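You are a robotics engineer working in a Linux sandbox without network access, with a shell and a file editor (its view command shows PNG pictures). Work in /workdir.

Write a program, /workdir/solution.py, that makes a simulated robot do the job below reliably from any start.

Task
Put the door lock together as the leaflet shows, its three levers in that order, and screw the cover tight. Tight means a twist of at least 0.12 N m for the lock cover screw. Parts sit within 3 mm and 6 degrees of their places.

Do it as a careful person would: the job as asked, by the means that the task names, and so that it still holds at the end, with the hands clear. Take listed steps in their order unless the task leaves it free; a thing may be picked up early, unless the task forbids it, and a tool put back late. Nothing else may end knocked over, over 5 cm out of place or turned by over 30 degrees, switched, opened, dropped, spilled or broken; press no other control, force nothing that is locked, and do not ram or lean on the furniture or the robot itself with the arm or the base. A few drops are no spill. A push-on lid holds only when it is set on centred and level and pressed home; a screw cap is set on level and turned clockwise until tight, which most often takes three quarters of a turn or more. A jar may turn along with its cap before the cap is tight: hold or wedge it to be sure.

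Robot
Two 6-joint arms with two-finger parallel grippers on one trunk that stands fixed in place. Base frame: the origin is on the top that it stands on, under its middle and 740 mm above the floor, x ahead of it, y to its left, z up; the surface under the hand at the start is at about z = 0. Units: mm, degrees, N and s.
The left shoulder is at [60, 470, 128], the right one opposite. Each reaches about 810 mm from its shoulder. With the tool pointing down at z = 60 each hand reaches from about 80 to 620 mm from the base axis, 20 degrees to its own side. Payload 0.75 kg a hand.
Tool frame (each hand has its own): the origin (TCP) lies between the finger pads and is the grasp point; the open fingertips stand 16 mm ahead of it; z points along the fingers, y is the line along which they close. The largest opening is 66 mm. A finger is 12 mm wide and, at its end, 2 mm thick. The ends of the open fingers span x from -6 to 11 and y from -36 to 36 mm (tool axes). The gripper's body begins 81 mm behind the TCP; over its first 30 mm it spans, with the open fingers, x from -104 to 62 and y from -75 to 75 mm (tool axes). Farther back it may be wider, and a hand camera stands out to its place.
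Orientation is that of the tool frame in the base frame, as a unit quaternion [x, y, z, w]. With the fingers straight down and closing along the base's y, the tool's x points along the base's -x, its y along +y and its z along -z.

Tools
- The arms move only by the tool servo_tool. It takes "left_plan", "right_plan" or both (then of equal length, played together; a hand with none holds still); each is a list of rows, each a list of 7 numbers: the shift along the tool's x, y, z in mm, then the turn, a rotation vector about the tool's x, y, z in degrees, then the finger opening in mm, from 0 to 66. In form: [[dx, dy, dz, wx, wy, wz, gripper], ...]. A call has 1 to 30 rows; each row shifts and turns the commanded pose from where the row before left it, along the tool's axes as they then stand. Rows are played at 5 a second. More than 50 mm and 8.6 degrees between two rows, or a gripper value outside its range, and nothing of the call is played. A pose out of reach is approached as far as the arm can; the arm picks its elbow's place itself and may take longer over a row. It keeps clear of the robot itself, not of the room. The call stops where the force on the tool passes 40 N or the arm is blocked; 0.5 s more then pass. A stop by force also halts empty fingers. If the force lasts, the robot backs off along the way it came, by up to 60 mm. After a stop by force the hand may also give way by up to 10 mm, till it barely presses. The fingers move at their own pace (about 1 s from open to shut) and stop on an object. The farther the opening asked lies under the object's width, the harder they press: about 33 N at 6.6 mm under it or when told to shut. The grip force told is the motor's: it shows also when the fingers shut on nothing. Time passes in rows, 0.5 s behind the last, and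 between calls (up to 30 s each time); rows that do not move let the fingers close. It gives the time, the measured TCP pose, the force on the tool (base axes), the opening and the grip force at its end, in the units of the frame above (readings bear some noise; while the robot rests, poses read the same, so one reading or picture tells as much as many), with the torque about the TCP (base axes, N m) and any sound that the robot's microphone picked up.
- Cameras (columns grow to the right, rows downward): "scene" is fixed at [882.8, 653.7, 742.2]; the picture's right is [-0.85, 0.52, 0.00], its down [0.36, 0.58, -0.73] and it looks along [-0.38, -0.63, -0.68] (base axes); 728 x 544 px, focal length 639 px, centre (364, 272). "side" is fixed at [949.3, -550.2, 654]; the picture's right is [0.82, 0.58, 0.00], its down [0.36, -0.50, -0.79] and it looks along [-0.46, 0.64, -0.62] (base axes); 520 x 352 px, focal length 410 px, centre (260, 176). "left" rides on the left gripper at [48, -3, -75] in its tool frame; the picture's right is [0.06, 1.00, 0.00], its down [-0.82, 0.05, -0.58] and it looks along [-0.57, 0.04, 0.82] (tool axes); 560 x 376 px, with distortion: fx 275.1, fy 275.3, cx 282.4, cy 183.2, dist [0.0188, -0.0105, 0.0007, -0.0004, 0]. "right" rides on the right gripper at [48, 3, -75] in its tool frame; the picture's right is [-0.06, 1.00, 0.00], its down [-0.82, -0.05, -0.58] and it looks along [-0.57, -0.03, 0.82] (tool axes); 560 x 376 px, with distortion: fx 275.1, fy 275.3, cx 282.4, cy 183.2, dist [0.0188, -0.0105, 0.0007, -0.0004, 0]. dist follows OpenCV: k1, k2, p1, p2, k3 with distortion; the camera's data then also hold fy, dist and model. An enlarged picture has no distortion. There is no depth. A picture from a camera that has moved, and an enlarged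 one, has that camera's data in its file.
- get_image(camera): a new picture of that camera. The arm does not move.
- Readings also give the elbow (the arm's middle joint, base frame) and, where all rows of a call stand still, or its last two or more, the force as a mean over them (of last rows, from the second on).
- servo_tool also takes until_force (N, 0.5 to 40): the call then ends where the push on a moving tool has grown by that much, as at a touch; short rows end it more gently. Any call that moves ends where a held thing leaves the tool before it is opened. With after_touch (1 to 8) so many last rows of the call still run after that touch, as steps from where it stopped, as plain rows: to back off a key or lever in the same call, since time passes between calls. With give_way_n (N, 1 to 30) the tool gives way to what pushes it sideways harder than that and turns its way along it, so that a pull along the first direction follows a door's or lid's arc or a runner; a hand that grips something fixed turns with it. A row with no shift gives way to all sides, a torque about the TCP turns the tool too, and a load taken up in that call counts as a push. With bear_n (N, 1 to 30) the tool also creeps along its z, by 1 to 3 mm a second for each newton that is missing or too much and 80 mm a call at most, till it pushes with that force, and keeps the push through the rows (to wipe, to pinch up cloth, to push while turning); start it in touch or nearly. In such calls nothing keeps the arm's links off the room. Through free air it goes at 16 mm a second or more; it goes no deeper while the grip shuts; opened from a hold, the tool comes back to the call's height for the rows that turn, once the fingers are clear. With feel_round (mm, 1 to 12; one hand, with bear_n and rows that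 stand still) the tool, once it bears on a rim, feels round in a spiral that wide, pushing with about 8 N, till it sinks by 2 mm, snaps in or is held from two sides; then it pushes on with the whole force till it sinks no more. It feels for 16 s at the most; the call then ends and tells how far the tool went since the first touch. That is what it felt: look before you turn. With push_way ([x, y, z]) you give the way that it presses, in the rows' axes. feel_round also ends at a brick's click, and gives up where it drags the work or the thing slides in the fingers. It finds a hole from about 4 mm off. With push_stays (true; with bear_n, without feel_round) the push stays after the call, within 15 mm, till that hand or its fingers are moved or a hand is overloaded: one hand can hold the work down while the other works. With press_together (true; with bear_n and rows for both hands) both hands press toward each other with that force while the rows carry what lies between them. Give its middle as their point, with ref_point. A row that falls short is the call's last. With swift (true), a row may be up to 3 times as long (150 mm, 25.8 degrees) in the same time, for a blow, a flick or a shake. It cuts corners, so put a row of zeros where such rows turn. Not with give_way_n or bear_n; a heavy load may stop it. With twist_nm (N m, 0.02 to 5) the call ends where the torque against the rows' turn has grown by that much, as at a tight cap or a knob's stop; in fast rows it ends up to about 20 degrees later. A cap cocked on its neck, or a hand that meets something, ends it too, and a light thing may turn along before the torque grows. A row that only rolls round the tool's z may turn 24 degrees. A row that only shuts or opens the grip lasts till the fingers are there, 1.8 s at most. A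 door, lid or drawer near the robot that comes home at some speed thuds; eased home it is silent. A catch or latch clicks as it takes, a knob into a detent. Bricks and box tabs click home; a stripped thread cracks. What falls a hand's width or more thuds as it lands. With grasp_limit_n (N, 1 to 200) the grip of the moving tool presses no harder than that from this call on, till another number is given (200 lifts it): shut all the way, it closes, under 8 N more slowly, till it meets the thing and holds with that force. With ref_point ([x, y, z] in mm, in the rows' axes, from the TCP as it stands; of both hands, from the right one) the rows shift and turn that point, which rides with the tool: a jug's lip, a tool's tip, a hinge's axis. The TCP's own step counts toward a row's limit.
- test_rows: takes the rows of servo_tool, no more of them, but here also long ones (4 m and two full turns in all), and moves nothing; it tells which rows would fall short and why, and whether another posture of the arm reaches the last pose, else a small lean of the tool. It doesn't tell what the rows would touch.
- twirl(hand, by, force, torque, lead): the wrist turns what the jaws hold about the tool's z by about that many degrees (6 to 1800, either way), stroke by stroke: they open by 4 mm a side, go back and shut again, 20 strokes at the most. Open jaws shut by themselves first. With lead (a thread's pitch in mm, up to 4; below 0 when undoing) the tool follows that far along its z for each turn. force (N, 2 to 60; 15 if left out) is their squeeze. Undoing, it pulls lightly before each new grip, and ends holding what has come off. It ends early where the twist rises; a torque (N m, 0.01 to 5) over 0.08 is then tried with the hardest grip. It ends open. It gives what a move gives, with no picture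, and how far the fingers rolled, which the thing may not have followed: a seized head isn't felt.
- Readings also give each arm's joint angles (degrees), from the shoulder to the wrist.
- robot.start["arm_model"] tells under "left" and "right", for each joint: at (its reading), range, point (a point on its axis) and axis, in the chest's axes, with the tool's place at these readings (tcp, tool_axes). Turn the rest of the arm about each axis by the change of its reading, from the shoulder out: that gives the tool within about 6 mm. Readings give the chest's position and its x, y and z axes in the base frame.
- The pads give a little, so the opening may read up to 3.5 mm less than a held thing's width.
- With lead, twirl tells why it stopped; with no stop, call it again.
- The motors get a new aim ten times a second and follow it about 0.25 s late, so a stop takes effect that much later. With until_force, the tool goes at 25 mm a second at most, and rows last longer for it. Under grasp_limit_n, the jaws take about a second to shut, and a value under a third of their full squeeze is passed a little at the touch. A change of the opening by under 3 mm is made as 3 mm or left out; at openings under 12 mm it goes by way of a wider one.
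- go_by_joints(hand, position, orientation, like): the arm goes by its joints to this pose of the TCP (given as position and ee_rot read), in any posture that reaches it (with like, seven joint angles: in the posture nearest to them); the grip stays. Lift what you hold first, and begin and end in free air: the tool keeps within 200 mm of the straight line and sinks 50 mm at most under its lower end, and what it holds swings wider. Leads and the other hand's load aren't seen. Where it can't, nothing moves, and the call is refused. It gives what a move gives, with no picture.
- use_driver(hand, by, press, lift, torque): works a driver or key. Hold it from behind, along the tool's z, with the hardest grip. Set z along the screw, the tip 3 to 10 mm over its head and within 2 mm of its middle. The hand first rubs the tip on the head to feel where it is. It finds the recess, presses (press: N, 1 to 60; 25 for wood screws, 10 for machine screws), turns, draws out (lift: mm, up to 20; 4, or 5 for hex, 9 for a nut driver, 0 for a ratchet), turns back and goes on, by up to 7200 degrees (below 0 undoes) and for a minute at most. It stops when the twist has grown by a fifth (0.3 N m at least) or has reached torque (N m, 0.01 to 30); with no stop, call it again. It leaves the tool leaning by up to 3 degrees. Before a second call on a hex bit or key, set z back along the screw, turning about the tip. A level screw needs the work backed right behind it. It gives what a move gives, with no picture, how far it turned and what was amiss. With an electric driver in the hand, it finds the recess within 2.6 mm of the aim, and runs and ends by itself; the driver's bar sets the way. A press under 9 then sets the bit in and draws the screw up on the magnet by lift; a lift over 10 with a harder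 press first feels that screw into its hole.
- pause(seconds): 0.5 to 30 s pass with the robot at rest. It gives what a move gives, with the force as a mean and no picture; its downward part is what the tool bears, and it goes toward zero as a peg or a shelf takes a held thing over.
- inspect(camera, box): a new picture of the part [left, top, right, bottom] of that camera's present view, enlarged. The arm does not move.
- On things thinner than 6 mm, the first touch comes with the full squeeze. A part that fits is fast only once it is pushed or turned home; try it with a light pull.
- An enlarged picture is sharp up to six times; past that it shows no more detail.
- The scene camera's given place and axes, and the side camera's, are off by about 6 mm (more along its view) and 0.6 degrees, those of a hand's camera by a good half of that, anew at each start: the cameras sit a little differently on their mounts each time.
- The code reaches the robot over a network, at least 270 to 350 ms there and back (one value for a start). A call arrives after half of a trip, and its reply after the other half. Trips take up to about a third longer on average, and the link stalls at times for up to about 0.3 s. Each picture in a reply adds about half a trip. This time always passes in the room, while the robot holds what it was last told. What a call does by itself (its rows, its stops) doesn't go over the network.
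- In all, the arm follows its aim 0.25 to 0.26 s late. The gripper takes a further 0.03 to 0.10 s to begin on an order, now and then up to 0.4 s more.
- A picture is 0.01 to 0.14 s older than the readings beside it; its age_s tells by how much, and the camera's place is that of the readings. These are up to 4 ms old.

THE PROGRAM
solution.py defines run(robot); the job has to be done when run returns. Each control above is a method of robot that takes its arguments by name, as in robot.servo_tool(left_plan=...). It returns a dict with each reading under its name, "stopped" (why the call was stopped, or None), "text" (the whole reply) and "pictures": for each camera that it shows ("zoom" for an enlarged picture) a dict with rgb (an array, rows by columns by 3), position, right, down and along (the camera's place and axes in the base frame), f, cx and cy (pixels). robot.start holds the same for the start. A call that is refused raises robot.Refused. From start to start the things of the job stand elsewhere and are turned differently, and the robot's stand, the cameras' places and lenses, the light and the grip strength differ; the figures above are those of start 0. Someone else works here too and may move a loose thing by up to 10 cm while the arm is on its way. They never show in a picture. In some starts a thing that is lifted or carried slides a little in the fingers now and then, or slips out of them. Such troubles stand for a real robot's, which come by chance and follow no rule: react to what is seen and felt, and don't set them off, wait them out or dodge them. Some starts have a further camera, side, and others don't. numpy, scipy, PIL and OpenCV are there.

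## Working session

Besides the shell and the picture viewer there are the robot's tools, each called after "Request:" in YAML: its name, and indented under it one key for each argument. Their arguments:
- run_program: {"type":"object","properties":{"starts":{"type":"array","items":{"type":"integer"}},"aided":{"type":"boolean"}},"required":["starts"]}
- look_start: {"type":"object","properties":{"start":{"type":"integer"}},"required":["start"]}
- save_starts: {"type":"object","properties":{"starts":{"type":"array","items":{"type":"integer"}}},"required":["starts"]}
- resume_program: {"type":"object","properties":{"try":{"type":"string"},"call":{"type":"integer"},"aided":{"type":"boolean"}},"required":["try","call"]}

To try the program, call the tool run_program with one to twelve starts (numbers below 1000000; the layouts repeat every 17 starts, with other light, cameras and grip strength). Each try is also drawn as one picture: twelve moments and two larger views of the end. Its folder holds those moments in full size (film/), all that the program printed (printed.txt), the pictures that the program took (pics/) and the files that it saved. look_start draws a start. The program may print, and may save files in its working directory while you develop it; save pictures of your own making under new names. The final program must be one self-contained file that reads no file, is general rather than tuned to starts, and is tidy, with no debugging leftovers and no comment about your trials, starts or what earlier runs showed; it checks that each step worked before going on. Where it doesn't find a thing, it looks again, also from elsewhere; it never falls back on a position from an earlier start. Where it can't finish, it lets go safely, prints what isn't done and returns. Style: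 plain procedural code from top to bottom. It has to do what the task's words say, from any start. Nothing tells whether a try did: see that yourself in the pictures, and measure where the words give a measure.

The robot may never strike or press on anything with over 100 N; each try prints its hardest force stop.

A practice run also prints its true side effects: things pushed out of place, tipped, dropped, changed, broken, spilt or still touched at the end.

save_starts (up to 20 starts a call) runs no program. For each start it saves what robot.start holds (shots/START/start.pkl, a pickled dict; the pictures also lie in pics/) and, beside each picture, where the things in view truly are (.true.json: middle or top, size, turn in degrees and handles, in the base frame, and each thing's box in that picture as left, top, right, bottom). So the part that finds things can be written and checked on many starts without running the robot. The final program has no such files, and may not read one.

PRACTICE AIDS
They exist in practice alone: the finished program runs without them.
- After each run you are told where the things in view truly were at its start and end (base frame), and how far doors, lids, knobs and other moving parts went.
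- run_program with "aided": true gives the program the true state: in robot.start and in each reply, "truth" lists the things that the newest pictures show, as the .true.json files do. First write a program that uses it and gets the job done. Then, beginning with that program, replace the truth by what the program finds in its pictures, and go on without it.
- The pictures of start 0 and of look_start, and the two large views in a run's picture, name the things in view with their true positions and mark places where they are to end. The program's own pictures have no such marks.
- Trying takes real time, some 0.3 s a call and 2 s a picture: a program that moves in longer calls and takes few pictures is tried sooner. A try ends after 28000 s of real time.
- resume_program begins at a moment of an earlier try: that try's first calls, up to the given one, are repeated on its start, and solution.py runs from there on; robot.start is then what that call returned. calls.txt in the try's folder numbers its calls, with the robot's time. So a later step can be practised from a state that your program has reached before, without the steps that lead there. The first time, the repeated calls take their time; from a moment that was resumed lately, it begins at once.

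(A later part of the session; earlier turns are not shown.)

```bash
cd /workdir; cat > dev/build.py <<'E'
"""Join the source pieces into one file and report unused names and long lines."""
import glob,ast,sys,re,collections
parts=[open(f).read().strip('\n') for f in sorted(glob.glob('/workdir/src/*.py'))]
text='\n\n\n'.join(parts)+'\n'
out=sys.argv[1] if len(sys.argv)>1 else '/tmp/built.py'
open(out,'w').write(text)
tree=ast.parse(text)
loads=collections.Counter(n.id for n in ast.walk(tree) if isinstance(n,ast.Name) and isinstance(n.ctx,ast.Load))
defs=collections.Counter()
for n in tree.body:
    if isinstance(n,ast.FunctionDef): defs[n.name]+=1
    elif isinstance(n,ast.Assign):
        for t in n.targets:
            for m in ast.walk(t):
                if isinstance(m,ast.Name): defs[m.id]+=1
    elif isinstance(n,(ast.Import,ast.ImportFrom)):
        for a in n.names: defs[a.asname or a.name]+=1
print('unused',[d for d in defs if not loads[d]]); print('twice',[d for d in defs if defs[d]>1])
import builtins
for f in [n for n in ast.walk(tree) if isinstance(n,ast.FunctionDef)]:
    st={m.id for m in ast.walk(f) if isinstance(m,ast.Name) and isinstance(m.ctx,ast.Store)}|{m.arg for m in ast.walk(f) if isinstance(m,ast.arg)}
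    ld={m.id for m in ast.walk(f) if isinstance(m,ast.Name) and isinstance(m.ctx,ast.Load)}
    u=[s for s in st-ld if s!='_']
    if u: print('  unused local',f.name,u)
    if f in tree.body:
        sh=[s for s in st if s in defs]
        if sh and '-s' in sys.argv: print('  shadows',f.name,sh)
        inner={m.name for m in ast.walk(f) if isinstance(m,ast.FunctionDef)}|{m.name for m in ast.walk(f) if isinstance(m,ast.ExceptHandler)}
        un=[s for s in ld if s not in st and s not in defs and s not in inner and not hasattr(builtins,s)]
        if un: print('  UNDEFINED',f.name,un)
L=text.split('\n'); print(len(L),'lines; over 120:',sum(len(l)>120 for l in L),'over 130:',sum(len(l)>130 for l in L),'max',max(map(len,L)))
E
python dev/build.py /tmp/built.py -s; which black autopep8 yapf ruff; python --version
```

```text
unused []
twice ['GRIPS']
  shadows rim ['facing']
  shadows shape ['facing', 'neighbours', 'around']
  shadows lever_shape ['facing']
  shadows spring_shape ['around']
  shadows oval ['around']
  shadows edge_geometry ['run']
  shadows fit_coil ['run']
  shadows sweep ['run']
  UNDEFINED readings_for ['Trouble']
  UNDEFINED send ['Trouble']
  shadows match ['doubt']
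  UNDEFINED ways_to ['Trouble']
  shadows lookout ['distance']
  UNDEFINED lookout ['Trouble']
  UNDEFINED call_witness ['Trouble']
  shadows look_over ['distance']
  UNDEFINED find_from_close_by ['Trouble']
  UNDEFINED locate ['Trouble']
  UNDEFINED miss ['Trouble']
  UNDEFINED reach_for ['Trouble']
  UNDEFINED grasp ['Trouble']
  UNDEFINED check_load ['Trouble']
  UNDEFINED insert ['Trouble']
  UNDEFINED free_rolls ['Trouble']
  UNDEFINED engage ['Trouble']
  UNDEFINED bring_in ['Trouble']
  shadows check_inside ['distance']
2551 lines; over 120: 94 over 130: 17 max 137
Python 3.13.15which: no black in (/usr/local/sbin:/usr/local/bin:/usr/sbin:/usr/bin:/sbin:/bin)
which: no autopep8 in (/usr/local/sbin:/usr/local/bin:/usr/sbin:/usr/bin:/sbin:/bin)
which: no yapf in (/usr/local/sbin:/usr/local/bin:/usr/sbin:/usr/bin:/sbin:/bin)
which: no ruff in (/usr/local/sbin:/usr/local/bin:/usr/sbin:/usr/bin:/sbin:/bin)
```

```bash
cd /workdir; awk 'length>120{print FILENAME":"FNR": "$0}' src/*.py | sed 's/^src\///' | cut -c1-175
```

```text
20_solids.py:72:                 bodies=bodies, boxes=[(body.min(0), body.max(0)) for body in bodies], skin=np.vstack([points[keep], corners]))
30_models.py:22:                                                     (-73, -70, 35.9, 47), (-73, -70, -14.2, 18.2), (-73, -70, -47, -37.9))]
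30_models.py:31:     head = np.array([(x, y, z) for y in (-8, 8) for x, z in ((-54, 0), (-26, 0), (-26, 12.2), (-42.8, 12.2), (-54, 2.1))])
30_models.py:45:     marks = [rim(mark, z, facing) for mark in (sides[0] + sides[1], circle(25, 0, 2.85)) for z, facing in ((3, 1), (0, -1))]
30_models.py:64:     around = [np.concatenate([np.cos(a) * out + np.sin(a) * np.cross(along, out) for a in np.radians(np.arange(12) * 30 + k)])
30_models.py:68:                 b=around[2], smooth=np.ones(count, bool), weight=np.full(count, 1.1), balls=[], run=np.tile(line[:, 0], 12),
30_models.py:117:     pictures = [((-178, 71.5), (-109, 57.5), (-122, 11.5), (-192, 26)), ((-58.5, 87.5), (25.5, 68.5), (9.5, 12), (-76, 30)),
30_models.py:120:     model = shape([stand], [(apply(PAGE, prism(outline, 0.5, 0.5)[:4]), PAGE[:3, 2]) for outline in pictures], spacing=4)
30_models.py:121:     return dict(model, weight=model["weight"] * np.where((model["a"][:, 1] < -0.5) | (model["b"][:, 1] < -0.5), 1, 0.01))
30_models.py:142:     return shape(fingers(width)["bodies"] + [root, root * (1, -1, 1), BODY, box(34, 62, -22, 22, -100, -82)], spacing=2.5)
30_models.py:178:     "driver": [("brass", dots((-4, 4), (-4, 4), 92)), ("grey", dots((-4, 4), (-4, 4), 70)), ("brass", dots((-4, 4), 0, 47))],
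30_models.py:182:     "follower": [("brass", np.vstack([dots((-11, -5, 5, 11), 0, 8), dots(0, (-5, 5), 8)])), ("not brass", fence(21, 19, 8))],
30_models.py:184:     **dict.fromkeys(SCREWS, [("steel", np.vstack([dots(0, 0, z) for z in (1, 3, 5, 7, 9)] + [dots((-2, 2), (-2, 2), 12)]))]),
30_models.py:185:     **{name: [(colour, np.vstack([dots((-28, -24, 7, 12, 17), (-4, 4), 1.5), dots((-11, -7), (-7, 7, -gate or 5), 1.5)])),
40_fit.py:162:     return *support(model, T, view, others), unrolled, np.linalg.solve(np.eye(6) + 0.3 * info @ np.outer(along, along), info)
45_search.py:16:         wide, narrow = (cv2.getStructuringElement(cv2.MORPH_ELLIPSE, (2 * round(mm / flat["grain"]) + 1,) * 2) for mm in (1.8, 0.9))
45_search.py:20:             "wood": ramp(yellow, 0.07, 0.15) * ramp(-yellow, -0.48, -0.36), "grey": ramp(-np.abs(yellow), -0.15, -0.07)}[colour]
45_search.py:25:         cv2.fillConvexPoly(mask, cv2.convexHull(project(view, apply(T, body)).clip(-9000, 9000).round().astype(np.int32)), 0)
45_search.py:103:         if not any(norm(item[1][:3, 3] - other[1][:3, 3]) < mm and near(item[1], other[1], mm, degrees) for other in out):
50_belief.py:13: command, bias, doubt = {}, {}, {}    # per joint: its present aim, the middle of its dead band and that middle's variance
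50_belief.py:36:     M = np.moveaxis(np.array([[c * u, c * v, -s], [-v, u, 0 * u], [s * u, s * v, c]]), (0, 1), (-2, -1)) @ T[..., :3, :3]
60_arm.py:34:     chest = frame(Rotation.from_matrix(np.transpose(robot.start["chest axes"])).as_matrix(), robot.start["chest position"])
60_arm.py:46:         now["cast"][camera] = np.median(tone[(np.abs(tone[:, 2] - 0.03) < 0.13) & (tone[:, 0] > 4.6)], axis=0) * (0, 1, 1)
60_arm.py:124:     """The joints stick and slip: go for T again until the fingertips are there within these bounds, or bear on something."""
60_arm.py:131:         if left < tries and off[2] < 0 and now["reading"][hand + "_contact_force"][2] > np.interp(off[2], (-1.5, 0), (13, 20)):
70_look.py:30:     view["blinds"] = [(silhouette(width_of(hand), hand == view["camera"]), inv(view["pose"]) @ tip(hand)) for hand in HANDS]
70_look.py:80:     filled = [depth_in(MODELS[board]["solids"], apply(inv(place(board)), column)) > -0.25 for board in FURNITURE[1:3] if board in state]
70_look.py:91:     flaws = (np.outer(depth, depth) + inv(stiffness(0.06, max(0.15, 10 / SIZES[name])))) * (400 if name == "leaflet" else 1)
70_look.py:164:         grid = itertools.product(range(-10, 11, 4), range(-10, 11, 4), range(-12, 13, 6)) if width == 66 else [(0, 0, 0)]
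72_find.py:16:     return [(MODELS[other], place(other)) for other in things() if other not in FURNITURE[:3] and name not in chain(other)
72_find.py:79:     starts = [T if name in HEIGHTS else rested(name, T, eye) for _, T in sweep(flat, name, poses, reach, 14 if name in SCREWS else 6)]
72_find.py:88:     wide = zoom(camera, np.r_[middle[:2], HEIGHTS.get(name, 13)] + fence(reach, reach, 0), size if name == "leaflet" else size / 2)
75_paths.py:35:     """The gap between the arm's links and the leaflet, the one thing tall enough to meet them, by the place of the wrist."""
75_paths.py:56:     return np.nan_to_num(np.max([0 * margin, (58 - q[..., 2]) / 32, 1 - margin / 12, (32 - q[..., 4]) / 18], axis=0), nan=9)
75_paths.py:83:         return np.r_[room(MODELS[load], pose @ state[load], scene, least) if load else least, arm_room(hand, wrist_of(pose)) / 2]
75_paths.py:115:     """A free pose from which the hand's camera sees the point between the open fingers, from about that far and that lean."""
75_paths.py:125:     screens += [(model, T) for model, T, radius in scene if radius > 70 and depth_in(model["solids"], apply(inv(T), point)) < 0]
75_paths.py:126:     covered = [hidden(model, apply(inv(T), np.tile(marks, (len(poses), 1))), apply(inv(T), eyes), 2) for model, T in screens]
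75_paths.py:129:         if hard[k] < 0.8 and room(gripper(66), poses[k], scene) >= 24 and room(gripper(66), poses[k], partner(hand), 60) >= 60:
78_locate.py:48:     """Find a thing that is unknown or was missed: around its last place, then all over the bench, from afar and from close by."""
78_locate.py:90:     """Calibrate the hands' cameras and learn where everything lies; what stays hidden is sought again when its turn comes."""
78_locate.py:113:         if name in SCREWS and name in state and not look_at(look_over(place(name)[:3, 3]), name, 0.55, adrift(name, 3, 10)):
80_grips.py:5:     """Rows of (pose of the fingertips on the thing, its width there, cost); a deep grip is better than a shallow one."""
80_grips.py:6:     return [(shift(*point) @ spin @ ry(lean) @ rz(flip) @ DOWN @ shift(0, 0, depth), width, cost + (max(depths) - depth) / 6)
80_grips.py:19:     + pinches([(0, 0, 7.8)], [rz(90)], 32, (1.5, 3), ROUND, 1.0) + pinches([(0, 0, 3)], [rx(180)], 14.1, (1.5,), cost=0.5)
80_grips.py:20:     + pinches([(0, 0, 10.9)], [T @ ry(a) @ shift(-4.5, 0, 0) for T in around(rz) for a in (45, 55, 65, 80)], 16.1, (0.5,), [0], 1.0),
80_grips.py:22:     "dead bolt": pinches(dots((-36, -33), 0, 9), [rx(0)], 21.8, (0, 1.5)) + pinches([(-52, 0, 7)], [rx(0)], 21.8, (0, 3), cost=0.8)
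80_grips.py:23:     + pinches([(-38, 0, 6.2)], around(rx, 180), 21.8, (0, 3), ROUND, 0.6) + pinches([(-38, 0, 6.2)], [rx(90), rx(-90)], 12.5, (0, 4)),
80_grips.py:24:     **dict.fromkeys(LEVERS, [grip for x, cost in ((-17, 0), (-21, 0.2), (-4, 2)) for depths, more in (((2.5, 3.5), 0), ((0.2, 1.1), 1.5))
80_grips.py:31:     "driver": [(T @ shift(TIP[0, 3], 0, 0), *rest) for T, *rest in pinches([(0, 0, 72)], around(rz, 180), 32.2, (8,), [0])]
80_grips.py:42: SEATS = {"latch": shift(-32.8, 27, FLOOR + 0.7), "follower": shift(2, 2, FLOOR) @ rz(45.5), "spring": shift(36.7, 27.1, FLOOR + 4.9),
80_grips.py:43:          "dead bolt": shift(-26, -26, FLOOR), **{name: shift(-5, -26, FLOOR + 3 + 3 * k) for k, name in enumerate(LEVERS)},
80_grips.py:50: PLAY = {**dict.fromkeys(["latch", "dead bolt"], [shift(x, 0, 0) for x in (-2, 0, 3)]), "follower": [rz(a) for a in (-8, 0, 10)],
80_grips.py:54: DROPS = {"spring": (2.5, 3.5, 4.5), "dead bolt": (0, 1.5, 3, 4.5), **dict(zip(LEVERS, ((5, 6.5, 8), (2, 3.5, 5), (2, 3, 4))))}
80_grips.py:68:             spins = [inv(T) @ base @ shift(0, (across.min() + across.max()) / 2, 0) @ ry(lean) @ shift(0, 0, abs(lean) / 12)
80_grips.py:70:             rows += pinches([(0, 0, 0)], spins, np.ptp(across), (0,), [0], np.ptp(across) / 4 + abs(aside) / 4 + height / 4)
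80_grips.py:76:     lean, side = np.degrees(np.arccos((-T[..., 2, 2]).clip(-1, 1))), np.degrees(np.arcsin(np.abs(T[..., 2, 1]).clip(0, 1)))
80_grips.py:77:     return np.where(lean < 58, (lean / 40) ** 3 + np.minimum((side / 7) ** 2, side / 12) + T[..., 2, 0].clip(None, 0) ** 2, np.inf)
80_grips.py:86:         cv2.fillConvexPoly(heights, cv2.convexHull((body[:, :2] / 4 + (0, 200)).round().astype(np.int32)), body[:, 2].max())
80_grips.py:93:     points = np.vstack([BODY, fence(83, 75, -97) - (25, 0, 0)]) @ np.swapaxes(T[..., :3, :3], -1, -2) + T[..., None, :3, 3]
80_grips.py:108:     return np.array([SEATS[name] @ rx(roll) @ alike for roll in ROLLS.get(name, [0]) for alike in ALIKE.get(name, [np.eye(4)])])
80_grips.py:142:                 cost, drop = drop_for(name, seating, poses[k], widths[k]) if fits_between(name, poses[k], widths[k]) else (np.inf, 0)
82_pick.py:10:     """The cost of the fingers' want of room in taking this grip on a thing that lies at a pose, and the opening to come with."""
82_pick.py:25:     """The best of these grips on a thing, as it lies or were it at a pose, with its cost; later is what each costs afterwards."""
82_pick.py:59:     wide = max([grip["opening"]] + [width for width in (36, 50, 66) if room(gripper(width), backed(planned, 45), scene) >= 12])
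82_pick.py:103:     if width_of(hand) < 0.5 or not any(look_at(hand, name, 0.38, adrift(name, *astray)) for astray in ((2, 4), (6, 14))):
83_regrasp.py:5: TOPPLES = [(rx(roll), rx(0)) for roll in (0, -20, 20, -40, 40, -55, 55)] + [(ry(pitch), rx(0)) for pitch in (-20, 20, -68, 68, -76, 76)]
83_regrasp.py:21:     return (outer - inner)[(points.imag / 2 + 450).round().astype(int).clip(0, 899), (points.real / 2).round().astype(int).clip(0, 499)]
83_regrasp.py:30:     costs = ((SIZES[name] + 30 - gaps_on_bench(points, others)).clip(0) * 8 + (150 - gaps_on_bench(points, tall)).clip(0)
83_regrasp.py:31:              + np.abs(np.abs(points - complex(*shoulder[hand][:2, 3])) - 360) + 0.2 * np.abs(points - complex(*place(name)[:2, 3])))
83_regrasp.py:50:     """The cost, by yaw and grip, of holding a thing on the spot; and by grip, how high it has to be for the fingers' sake."""
83_regrasp.py:59:     """By way of resting: the cost of putting a thing down, by yaw and grip; of taking it again, by yaw; and the drops."""
83_regrasp.py:66:             again = (again + (extra + later)[useful] + np.where(lifts > 0, np.inf, 0)).min(1, initial=np.inf, keepdims=True)
83_regrasp.py:80:     costs, again, drops = (table[..., 0] for table in put_costs(hand, name, spot, later, grip[None], np.array([width_of(hand)])))
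83_regrasp.py:84:             T, rest = (footing(name, attitude, spot)[0] @ YAWS[yaw] @ on_bench(name, attitude) for attitude in RESTS[name][way])
83_regrasp.py:86:             if totals[way, yaw] < best[0] - 0.7 and room(gripper(width_of(hand) + 6), shift(0, 0, 4) @ T @ grip, scene) > 3:
83_regrasp.py:111:     gaps = sum(gaps_on_bench(skin[:, :2] @ (1, 1j) + mm * ways[:, None], bodies).min(1).clip(0, 30) for mm in (8, 20, 35))
83_regrasp.py:114:     costs = effort(hand, poses) + [tightness(min(room(gripper(0), end @ pose, scene) for end in (np.eye(4), pull))) for pose in poses]
84_seat.py:4: ENTRIES = {"latch": 15, "follower": 4.6, "spring": 12.3, "dead bolt": 22, **dict(zip(LEVERS, (19, 16, 13))), "cover": 6.2,
84_seat.py:6: SLACK = {**dict.fromkeys(PARTS, (2.4, 5)), "latch": (2, 5), "follower": (2.4, 3.2), "spring": (2.8, 6), "cover": (2, 1.6),
84_seat.py:55:         play(hand, [readings_for(hand, shift(*push, max(left - 3.5 - min(caught, 1), -0.3 - beyond)) @ goal)], free=False)
84_seat.py:64:     The latch goes in with its tail clear of the guides and is then drawn out; the spring goes midway between that tail and its stop."""
84_seat.py:97:     return max((SEATS[name] @ alike for alike in ALIKE.get(name, [np.eye(4)])), key=lambda seat: (seat * T)[:3, :3].sum())
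86_case.py:14:     spans = distance.cdist(np.column_stack([toward.real, toward.imag, np.full(len(cells), shoulder[hand][2, 3])]), wrists[order])
86_case.py:31:             total += 2 * span_costs(hand, cells, SEATS[name] @ shift(0, 0, 14) @ leans @ HAFT, np.r_[0, np.full(12, 1.5)])
86_case.py:36:     """For each (x, y, yaw) of the case, its gaps to each board, the leaflet, the loose things and those that it hems in."""
86_case.py:41:     return np.column_stack([gaps_on_bench(points, [corners_of(name) for name in others & set(group)]).min(1) for group in groups])
86_case.py:48:     grid = np.stack(np.meshgrid(T[0, 3] + 10 * steps, T[1, 3] + 12 * steps, heading(T[:3, 0]) + 6 * steps, indexing="ij"), -1)
86_case.py:54:     # The closed case is moved by its round boss, which cannot turn it, and only where there is need: a jolt turns the follower.
86_case.py:78:     slip = np.r_[np.radians(np.cross(UP, state["case"][:3, 3] - pivot)), UP] * (2 + 0.3 * abs(step[5]) + 0.1 * norm(step[:3]))
88_drive.py:112:         aim = shift(*0.7 * off, -down) @ links(hand, command[hand])[2] @ state["driver"] @ rz(-degrees) @ inv(state["driver"])
90_run.py:23:     if name not in now["hemmed"] and apart(MODELS[name], T, MODELS["case"], place("case"), 50) < 50 and not over("case", T[:3, 3]):
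90_run.py:75:             doubtful = [name for name in doubtful if not (look_at(hand, name, 0.42, adrift(name, 1, 3)) and judge(name))]
90_run.py:137:     """Put the driver into its block if it will go, and anything else down on a free spot in any way that the hand can."""
```

```bash
cd /workdir; cp -r src src_036b; cat > dev/wrap.py <<'E'
"""Break long lines inside their brackets; the syntax tree stays as it was."""
import glob,ast,tokenize,io,sys
W=120
def once(text,skip):
    L=text.split('\n'); toks=[t for t in tokenize.generate_tokens(io.StringIO(text).readline)]
    for n,l in enumerate(L,1):
        if len(l)<=W or l in skip: continue
        stack=[]; c=[]; prev=None
        for t in toks:
            if t.start[0]>n: break
            if t.start[0]==n and stack and prev is not None and prev.end[0]==n and t.start[1]>prev.end[1] and t.type not in (tokenize.COMMENT,tokenize.NL):
                kind=None
                if t.string in('for',): kind=0
                elif t.string in('if','else','or','and'): kind=0.3 if t.string!='else' else 0.6
                elif prev.string==',': kind=0.5
                elif t.string in '+-' and prev.type!=tokenize.OP or t.string in '+-' and prev.string in ')]': kind=1.2
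                elif t.string in('@','*','/','&'): kind=1.8
                if kind is not None:
                    ind=stack[-1][1]+1; a=l[:prev.end[1]]; b=' '*ind+l[t.start[1]:]
                    # a later line may hang on a bracket that would move
                    if len(a)<=W and len(b)<=W and len(b)<len(l)-4: c.append((3*len(stack)+kind+ (W-len(a))/60,a,b,len(stack)))
            if t.type==tokenize.OP and t.string in '([{': stack.append(t.start)
            if t.type==tokenize.OP and t.string in ')]}': stack.pop()
            prev=t
        if not c: skip.add(l); continue
        _,a,b,d=min(c); L[n-1:n]=[a,b]; print(a); print(b); print('--')
        return '\n'.join(L)
for f in sorted(glob.glob('src/*.py')):
    text=old=open(f).read(); skip=set()
    while (t:=once(text,skip)): text=t
    assert ast.dump(ast.parse(text))==ast.dump(ast.parse(old))
    if 'write' in sys.argv: open(f,'w').write(text)
    for s in skip: print('LEFT',f,s)
E
python dev/wrap.py | cut -c1-170
```

```text
                bodies=bodies, boxes=[(body.min(0), body.max(0)) for body in bodies],
                skin=np.vstack([points[keep], corners]))
--
                                                    (-73, -70, 35.9, 47), (-73, -70, -14.2, 18.2),
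                                                    (-73, -70, -47, -37.9))]
--
    head = np.array([(x, y, z) for y in (-8, 8)
                     for x, z in ((-54, 0), (-26, 0), (-26, 12.2), (-42.8, 12.2), (-54, 2.1))])
--
    marks = [rim(mark, z, facing) for mark in (sides[0] + sides[1], circle(25, 0, 2.85))
             for z, facing in ((3, 1), (0, -1))]
--
    around = [np.concatenate([np.cos(a) * out + np.sin(a) * np.cross(along, out)
                              for a in np.radians(np.arange(12) * 30 + k)])
--
                b=around[2], smooth=np.ones(count, bool), weight=np.full(count, 1.1), balls=[],
                run=np.tile(line[:, 0], 12),
--
    pictures = [((-178, 71.5), (-109, 57.5), (-122, 11.5), (-192, 26)),
                ((-58.5, 87.5), (25.5, 68.5), (9.5, 12), (-76, 30)),
--
    model = shape([stand], [(apply(PAGE, prism(outline, 0.5, 0.5)[:4]), PAGE[:3, 2]) for outline in pictures],
                  spacing=4)
--
    return dict(model,
                weight=model["weight"] * np.where((model["a"][:, 1] < -0.5) | (model["b"][:, 1] < -0.5), 1, 0.01))
--
    return shape(fingers(width)["bodies"] + [root, root * (1, -1, 1), BODY, box(34, 62, -22, 22, -100, -82)],
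                 spacing=2.5)
--
    "driver": [("brass", dots((-4, 4), (-4, 4), 92)), ("grey", dots((-4, 4), (-4, 4), 70)),
               ("brass", dots((-4, 4), 0, 47))],
--
    "follower": [("brass", np.vstack([dots((-11, -5, 5, 11), 0, 8), dots(0, (-5, 5), 8)])),
                 ("not brass", fence(21, 19, 8))],
--
    **dict.fromkeys(SCREWS,
                    [("steel", np.vstack([dots(0, 0, z) for z in (1, 3, 5, 7, 9)] + [dots((-2, 2), (-2, 2), 12)]))]),
--
    **{name: [(colour,
               np.vstack([dots((-28, -24, 7, 12, 17), (-4, 4), 1.5), dots((-11, -7), (-7, 7, -gate or 5), 1.5)])),
--
    return *support(model, T, view, others), unrolled, np.linalg.solve(np.eye(6) + 0.3 * info @ np.outer(along, along),
                                                                       info)
--
        wide, narrow = (cv2.getStructuringElement(cv2.MORPH_ELLIPSE, (2 * round(mm / flat["grain"]) + 1,) * 2)
                        for mm in (1.8, 0.9))
--
            "wood": ramp(yellow, 0.07, 0.15) * ramp(-yellow, -0.48, -0.36),
            "grey": ramp(-np.abs(yellow), -0.15, -0.07)}[colour]
--
        cv2.fillConvexPoly(mask,
                           cv2.convexHull(project(view, apply(T, body)).clip(-9000, 9000).round().astype(np.int32)), 0)
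--
        if not any(norm(item[1][:3, 3] - other[1][:3, 3]) < mm and near(item[1], other[1], mm, degrees)
                   for other in out):
--
    M = np.moveaxis(np.array([[c * u, c * v, -s], [-v, u, 0 * u], [s * u, s * v, c]]), (0, 1), (-2, -1)) @ T[..., :3,
                                                                                                             :3]
--
LEFT src/50_belief.py command, bias, doubt = {}, {}, {}    # per joint: its present aim, the middle of its dead band and that middle's variance
    chest = frame(Rotation.from_matrix(np.transpose(robot.start["chest axes"])).as_matrix(),
                  robot.start["chest position"])
--
        now["cast"][camera] = np.median(tone[(np.abs(tone[:, 2] - 0.03) < 0.13) & (tone[:, 0] > 4.6)], axis=0) * (0, 1,
                                                                                                                  1)
--
        if left < tries and off[2] < 0 and now["reading"][hand + "_contact_force"][2] > np.interp(off[2], (-1.5, 0),
                                                                                                  (13, 20)):
--
LEFT src/60_arm.py     """The joints stick and slip: go for T again until the fingertips are there within these bounds, or bear on something."""
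    view["blinds"] = [(silhouette(width_of(hand), hand == view["camera"]), inv(view["pose"]) @ tip(hand))
                      for hand in HANDS]
--
    filled = [depth_in(MODELS[board]["solids"], apply(inv(place(board)), column)) > -0.25 for board in FURNITURE[1:3]
              if board in state]
--
    flaws = (np.outer(depth, depth) + inv(stiffness(0.06, max(0.15, 10 / SIZES[name])))) * (400 if name == "leaflet"
                                                                                            else 1)
--
        grid = itertools.product(range(-10, 11, 4), range(-10, 11, 4),
                                 range(-12, 13, 6)) if width == 66 else [(0, 0, 0)]
--
    return [(MODELS[other], place(other)) for other in things() if other not in FURNITURE[:3]
            and name not in chain(other)
--
    starts = [T if name in HEIGHTS else rested(name, T, eye)
              for _, T in sweep(flat, name, poses, reach, 14 if name in SCREWS else 6)]
--
    wide = zoom(camera, np.r_[middle[:2], HEIGHTS.get(name, 13)] + fence(reach, reach, 0), size if name == "leaflet"
                else size / 2)
--
    return np.nan_to_num(np.max([0 * margin, (58 - q[..., 2]) / 32, 1 - margin / 12, (32 - q[..., 4]) / 18], axis=0),
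                         nan=9)
--
        return np.r_[room(MODELS[load], pose @ state[load], scene, least) if load else least,
                     arm_room(hand, wrist_of(pose)) / 2]
--
    screens += [(model, T) for model, T, radius in scene if radius > 70
                and depth_in(model["solids"], apply(inv(T), point)) < 0]
--
    covered = [hidden(model, apply(inv(T), np.tile(marks, (len(poses), 1))), apply(inv(T), eyes), 2)
               for model, T in screens]
--
        if hard[k] < 0.8 and room(gripper(66), poses[k], scene) >= 24 and room(gripper(66), poses[k], partner(hand),
                                                                               60) >= 60:
--
LEFT src/75_paths.py     """The gap between the arm's links and the leaflet, the one thing tall enough to meet them, by the place of the wrist."""
LEFT src/75_paths.py     """A free pose from which the hand's camera sees the point between the open fingers, from about that far and that lean."""
        if name in SCREWS and name in state and not look_at(look_over(place(name)[:3, 3]), name, 0.55,
                                                            adrift(name, 3, 10)):
--
LEFT src/78_locate.py     """Calibrate the hands' cameras and learn where everything lies; what stays hidden is sought again when its turn comes."""
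LEFT src/78_locate.py     """Find a thing that is unknown or was missed: around its last place, then all over the bench, from afar and from close by."""
    return [(shift(*point) @ spin @ ry(lean) @ rz(flip) @ DOWN @ shift(0, 0, depth), width,
             cost + (max(depths) - depth) / 6)
--
    + pinches([(0, 0, 7.8)], [rz(90)], 32, (1.5, 3), ROUND, 1.0)
         + pinches([(0, 0, 3)], [rx(180)], 14.1, (1.5,), cost=0.5)
--
    + pinches([(0, 0, 10.9)], [T @ ry(a) @ shift(-4.5, 0, 0) for T in around(rz) for a in (45, 55, 65, 80)], 16.1,
              (0.5,), [0], 1.0),
--
    "dead bolt": pinches(dots((-36, -33), 0, 9), [rx(0)], 21.8, (0, 1.5))
         + pinches([(-52, 0, 7)], [rx(0)], 21.8, (0, 3), cost=0.8)
--
    + pinches([(-38, 0, 6.2)], around(rx, 180), 21.8, (0, 3), ROUND, 0.6)
         + pinches([(-38, 0, 6.2)], [rx(90), rx(-90)], 12.5, (0, 4)),
--
    **dict.fromkeys(LEVERS, [grip for x, cost in ((-17, 0), (-21, 0.2), (-4, 2))
                             for depths, more in (((2.5, 3.5), 0), ((0.2, 1.1), 1.5))
--
    "driver": [(T @ shift(TIP[0, 3], 0, 0), *rest)
               for T, *rest in pinches([(0, 0, 72)], around(rz, 180), 32.2, (8,), [0])]
--
SEATS = {"latch": shift(-32.8, 27, FLOOR + 0.7), "follower": shift(2, 2, FLOOR) @ rz(45.5),
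         "spring": shift(36.7, 27.1, FLOOR + 4.9),
--
         "dead bolt": shift(-26, -26, FLOOR),
         **{name: shift(-5, -26, FLOOR + 3 + 3 * k) for k, name in enumerate(LEVERS)},
--
PLAY = {**dict.fromkeys(["latch", "dead bolt"], [shift(x, 0, 0) for x in (-2, 0, 3)]),
        "follower": [rz(a) for a in (-8, 0, 10)],
--
DROPS = {"spring": (2.5, 3.5, 4.5), "dead bolt": (0, 1.5, 3, 4.5),
         **dict(zip(LEVERS, ((5, 6.5, 8), (2, 3.5, 5), (2, 3, 4))))}
--
            spins = [inv(T) @ base @ shift(0, (across.min() + across.max()) / 2, 0) @ ry(lean)
                     @ shift(0, 0, abs(lean) / 12)
--
            rows += pinches([(0, 0, 0)], spins, np.ptp(across), (0,), [0],
                            np.ptp(across) / 4 + abs(aside) / 4 + height / 4)
--
    lean, side = np.degrees(np.arccos((-T[..., 2, 2]).clip(-1, 1))), np.degrees(np.arcsin(np.abs(T[..., 2,
                                                                                                   1]).clip(0, 1)))
--
    return np.where(lean < 58, (lean / 40) ** 3 + np.minimum((side / 7) ** 2, side / 12)
                    + T[..., 2, 0].clip(None, 0) ** 2, np.inf)
--
        cv2.fillConvexPoly(heights, cv2.convexHull((body[:, :2] / 4 + (0, 200)).round().astype(np.int32)),
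                           body[:, 2].max())
--
    points = np.vstack([BODY, fence(83, 75, -97) - (25, 0, 0)]) @ np.swapaxes(T[..., :3, :3], -1, -2) + T[..., None, :3,
                                                                                                          3]
--
    return np.array([SEATS[name] @ rx(roll) @ alike for roll in ROLLS.get(name, [0])
                     for alike in ALIKE.get(name, [np.eye(4)])])
--
                cost, drop = drop_for(name, seating, poses[k], widths[k]) if fits_between(name, poses[k],
                                                                                          widths[k]) else (np.inf, 0)
--
LEFT src/80_grips.py     """Rows of (pose of the fingertips on the thing, its width there, cost); a deep grip is better than a shallow one."""
    wide = max([grip["opening"]]
               + [width for width in (36, 50, 66) if room(gripper(width), backed(planned, 45), scene) >= 12])
--
    if width_of(hand) < 0.5 or not any(look_at(hand, name, 0.38, adrift(name, *astray))
                                       for astray in ((2, 4), (6, 14))):
--
LEFT src/82_pick.py     """The cost of the fingers' want of room in taking this grip on a thing that lies at a pose, and the opening to come with."""
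LEFT src/82_pick.py     """The best of these grips on a thing, as it lies or were it at a pose, with its cost; later is what each costs afterwards."""
TOPPLES = [(rx(roll), rx(0)) for roll in (0, -20, 20, -40, 40, -55, 55)] + [(ry(pitch), rx(0))
                                                                            for pitch in (-20, 20, -68, 68, -76, 76)]
--
    return (outer - inner)[(points.imag / 2 + 450).round().astype(int).clip(0, 899),
                           (points.real / 2).round().astype(int).clip(0, 499)]
--
    costs = ((SIZES[name] + 30 - gaps_on_bench(points, others)).clip(0) * 8
             + (150 - gaps_on_bench(points, tall)).clip(0)
--
             + np.abs(np.abs(points - complex(*shoulder[hand][:2, 3])) - 360)
             + 0.2 * np.abs(points - complex(*place(name)[:2, 3])))
--
            again = (again + (extra + later)[useful] + np.where(lifts > 0, np.inf, 0)).min(1, initial=np.inf,
                                                                                           keepdims=True)
--
    costs, again, drops = (table[..., 0]
                           for table in put_costs(hand, name, spot, later, grip[None], np.array([width_of(hand)])))
--
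            T, rest = (footing(name, attitude, spot)[0] @ YAWS[yaw] @ on_bench(name, attitude)
                       for attitude in RESTS[name][way])
--
            if totals[way, yaw] < best[0] - 0.7 and room(gripper(width_of(hand) + 6), shift(0, 0, 4) @ T @ grip,
                                                         scene) > 3:
--
    gaps = sum(gaps_on_bench(skin[:, :2] @ (1, 1j) + mm * ways[:, None], bodies).min(1).clip(0, 30)
               for mm in (8, 20, 35))
--
    costs = effort(hand, poses) + [tightness(min(room(gripper(0), end @ pose, scene) for end in (np.eye(4), pull)))
                                   for pose in poses]
--
LEFT src/83_regrasp.py     """By way of resting: the cost of putting a thing down, by yaw and grip; of taking it again, by yaw; and the drops."""
LEFT src/83_regrasp.py     """The cost, by yaw and grip, of holding a thing on the spot; and by grip, how high it has to be for the fingers' sake."""
ENTRIES = {"latch": 15, "follower": 4.6, "spring": 12.3, "dead bolt": 22, **dict(zip(LEVERS, (19, 16, 13))),
           "cover": 6.2,
--
SLACK = {**dict.fromkeys(PARTS, (2.4, 5)), "latch": (2, 5), "follower": (2.4, 3.2), "spring": (2.8, 6),
         "cover": (2, 1.6),
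--
        play(hand, [readings_for(hand, shift(*push, max(left - 3.5 - min(caught, 1), -0.3 - beyond)) @ goal)],
             free=False)
--
    return max((SEATS[name] @ alike for alike in ALIKE.get(name, [np.eye(4)])),
               key=lambda seat: (seat * T)[:3, :3].sum())
--
LEFT src/84_seat.py     The latch goes in with its tail clear of the guides and is then drawn out; the spring goes midway between that tail and its stop."""
    spans = distance.cdist(np.column_stack([toward.real, toward.imag, np.full(len(cells), shoulder[hand][2, 3])]),
                           wrists[order])
--
            total += 2 * span_costs(hand, cells, SEATS[name] @ shift(0, 0, 14) @ leans @ HAFT,
                                    np.r_[0, np.full(12, 1.5)])
--
    return np.column_stack([gaps_on_bench(points, [corners_of(name) for name in others & set(group)]).min(1)
                            for group in groups])
--
    grid = np.stack(np.meshgrid(T[0, 3] + 10 * steps, T[1, 3] + 12 * steps, heading(T[:3, 0]) + 6 * steps,
                                indexing="ij"), -1)
--
    slip = np.r_[np.radians(np.cross(UP, state["case"][:3, 3] - pivot)),
                 UP] * (2 + 0.3 * abs(step[5]) + 0.1 * norm(step[:3]))
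--
LEFT src/86_case.py     # The closed case is moved by its round boss, which cannot turn it, and only where there is need: a jolt turns the follower.
LEFT src/86_case.py     """For each (x, y, yaw) of the case, its gaps to each board, the leaflet, the loose things and those that it hems in."""
        aim = shift(*0.7 * off, -down) @ links(hand,
                                               command[hand])[2] @ state["driver"] @ rz(-degrees) @ inv(state["driver"])
--
    if name not in now["hemmed"] and apart(MODELS[name], T, MODELS["case"], place("case"),
                                           50) < 50 and not over("case", T[:3, 3]):
--
            doubtful = [name for name in doubtful
                        if not (look_at(hand, name, 0.42, adrift(name, 1, 3)) and judge(name))]
--
LEFT src/90_run.py     """Put the driver into its block if it will go, and anything else down on a free spot in any way that the hand can."""
```

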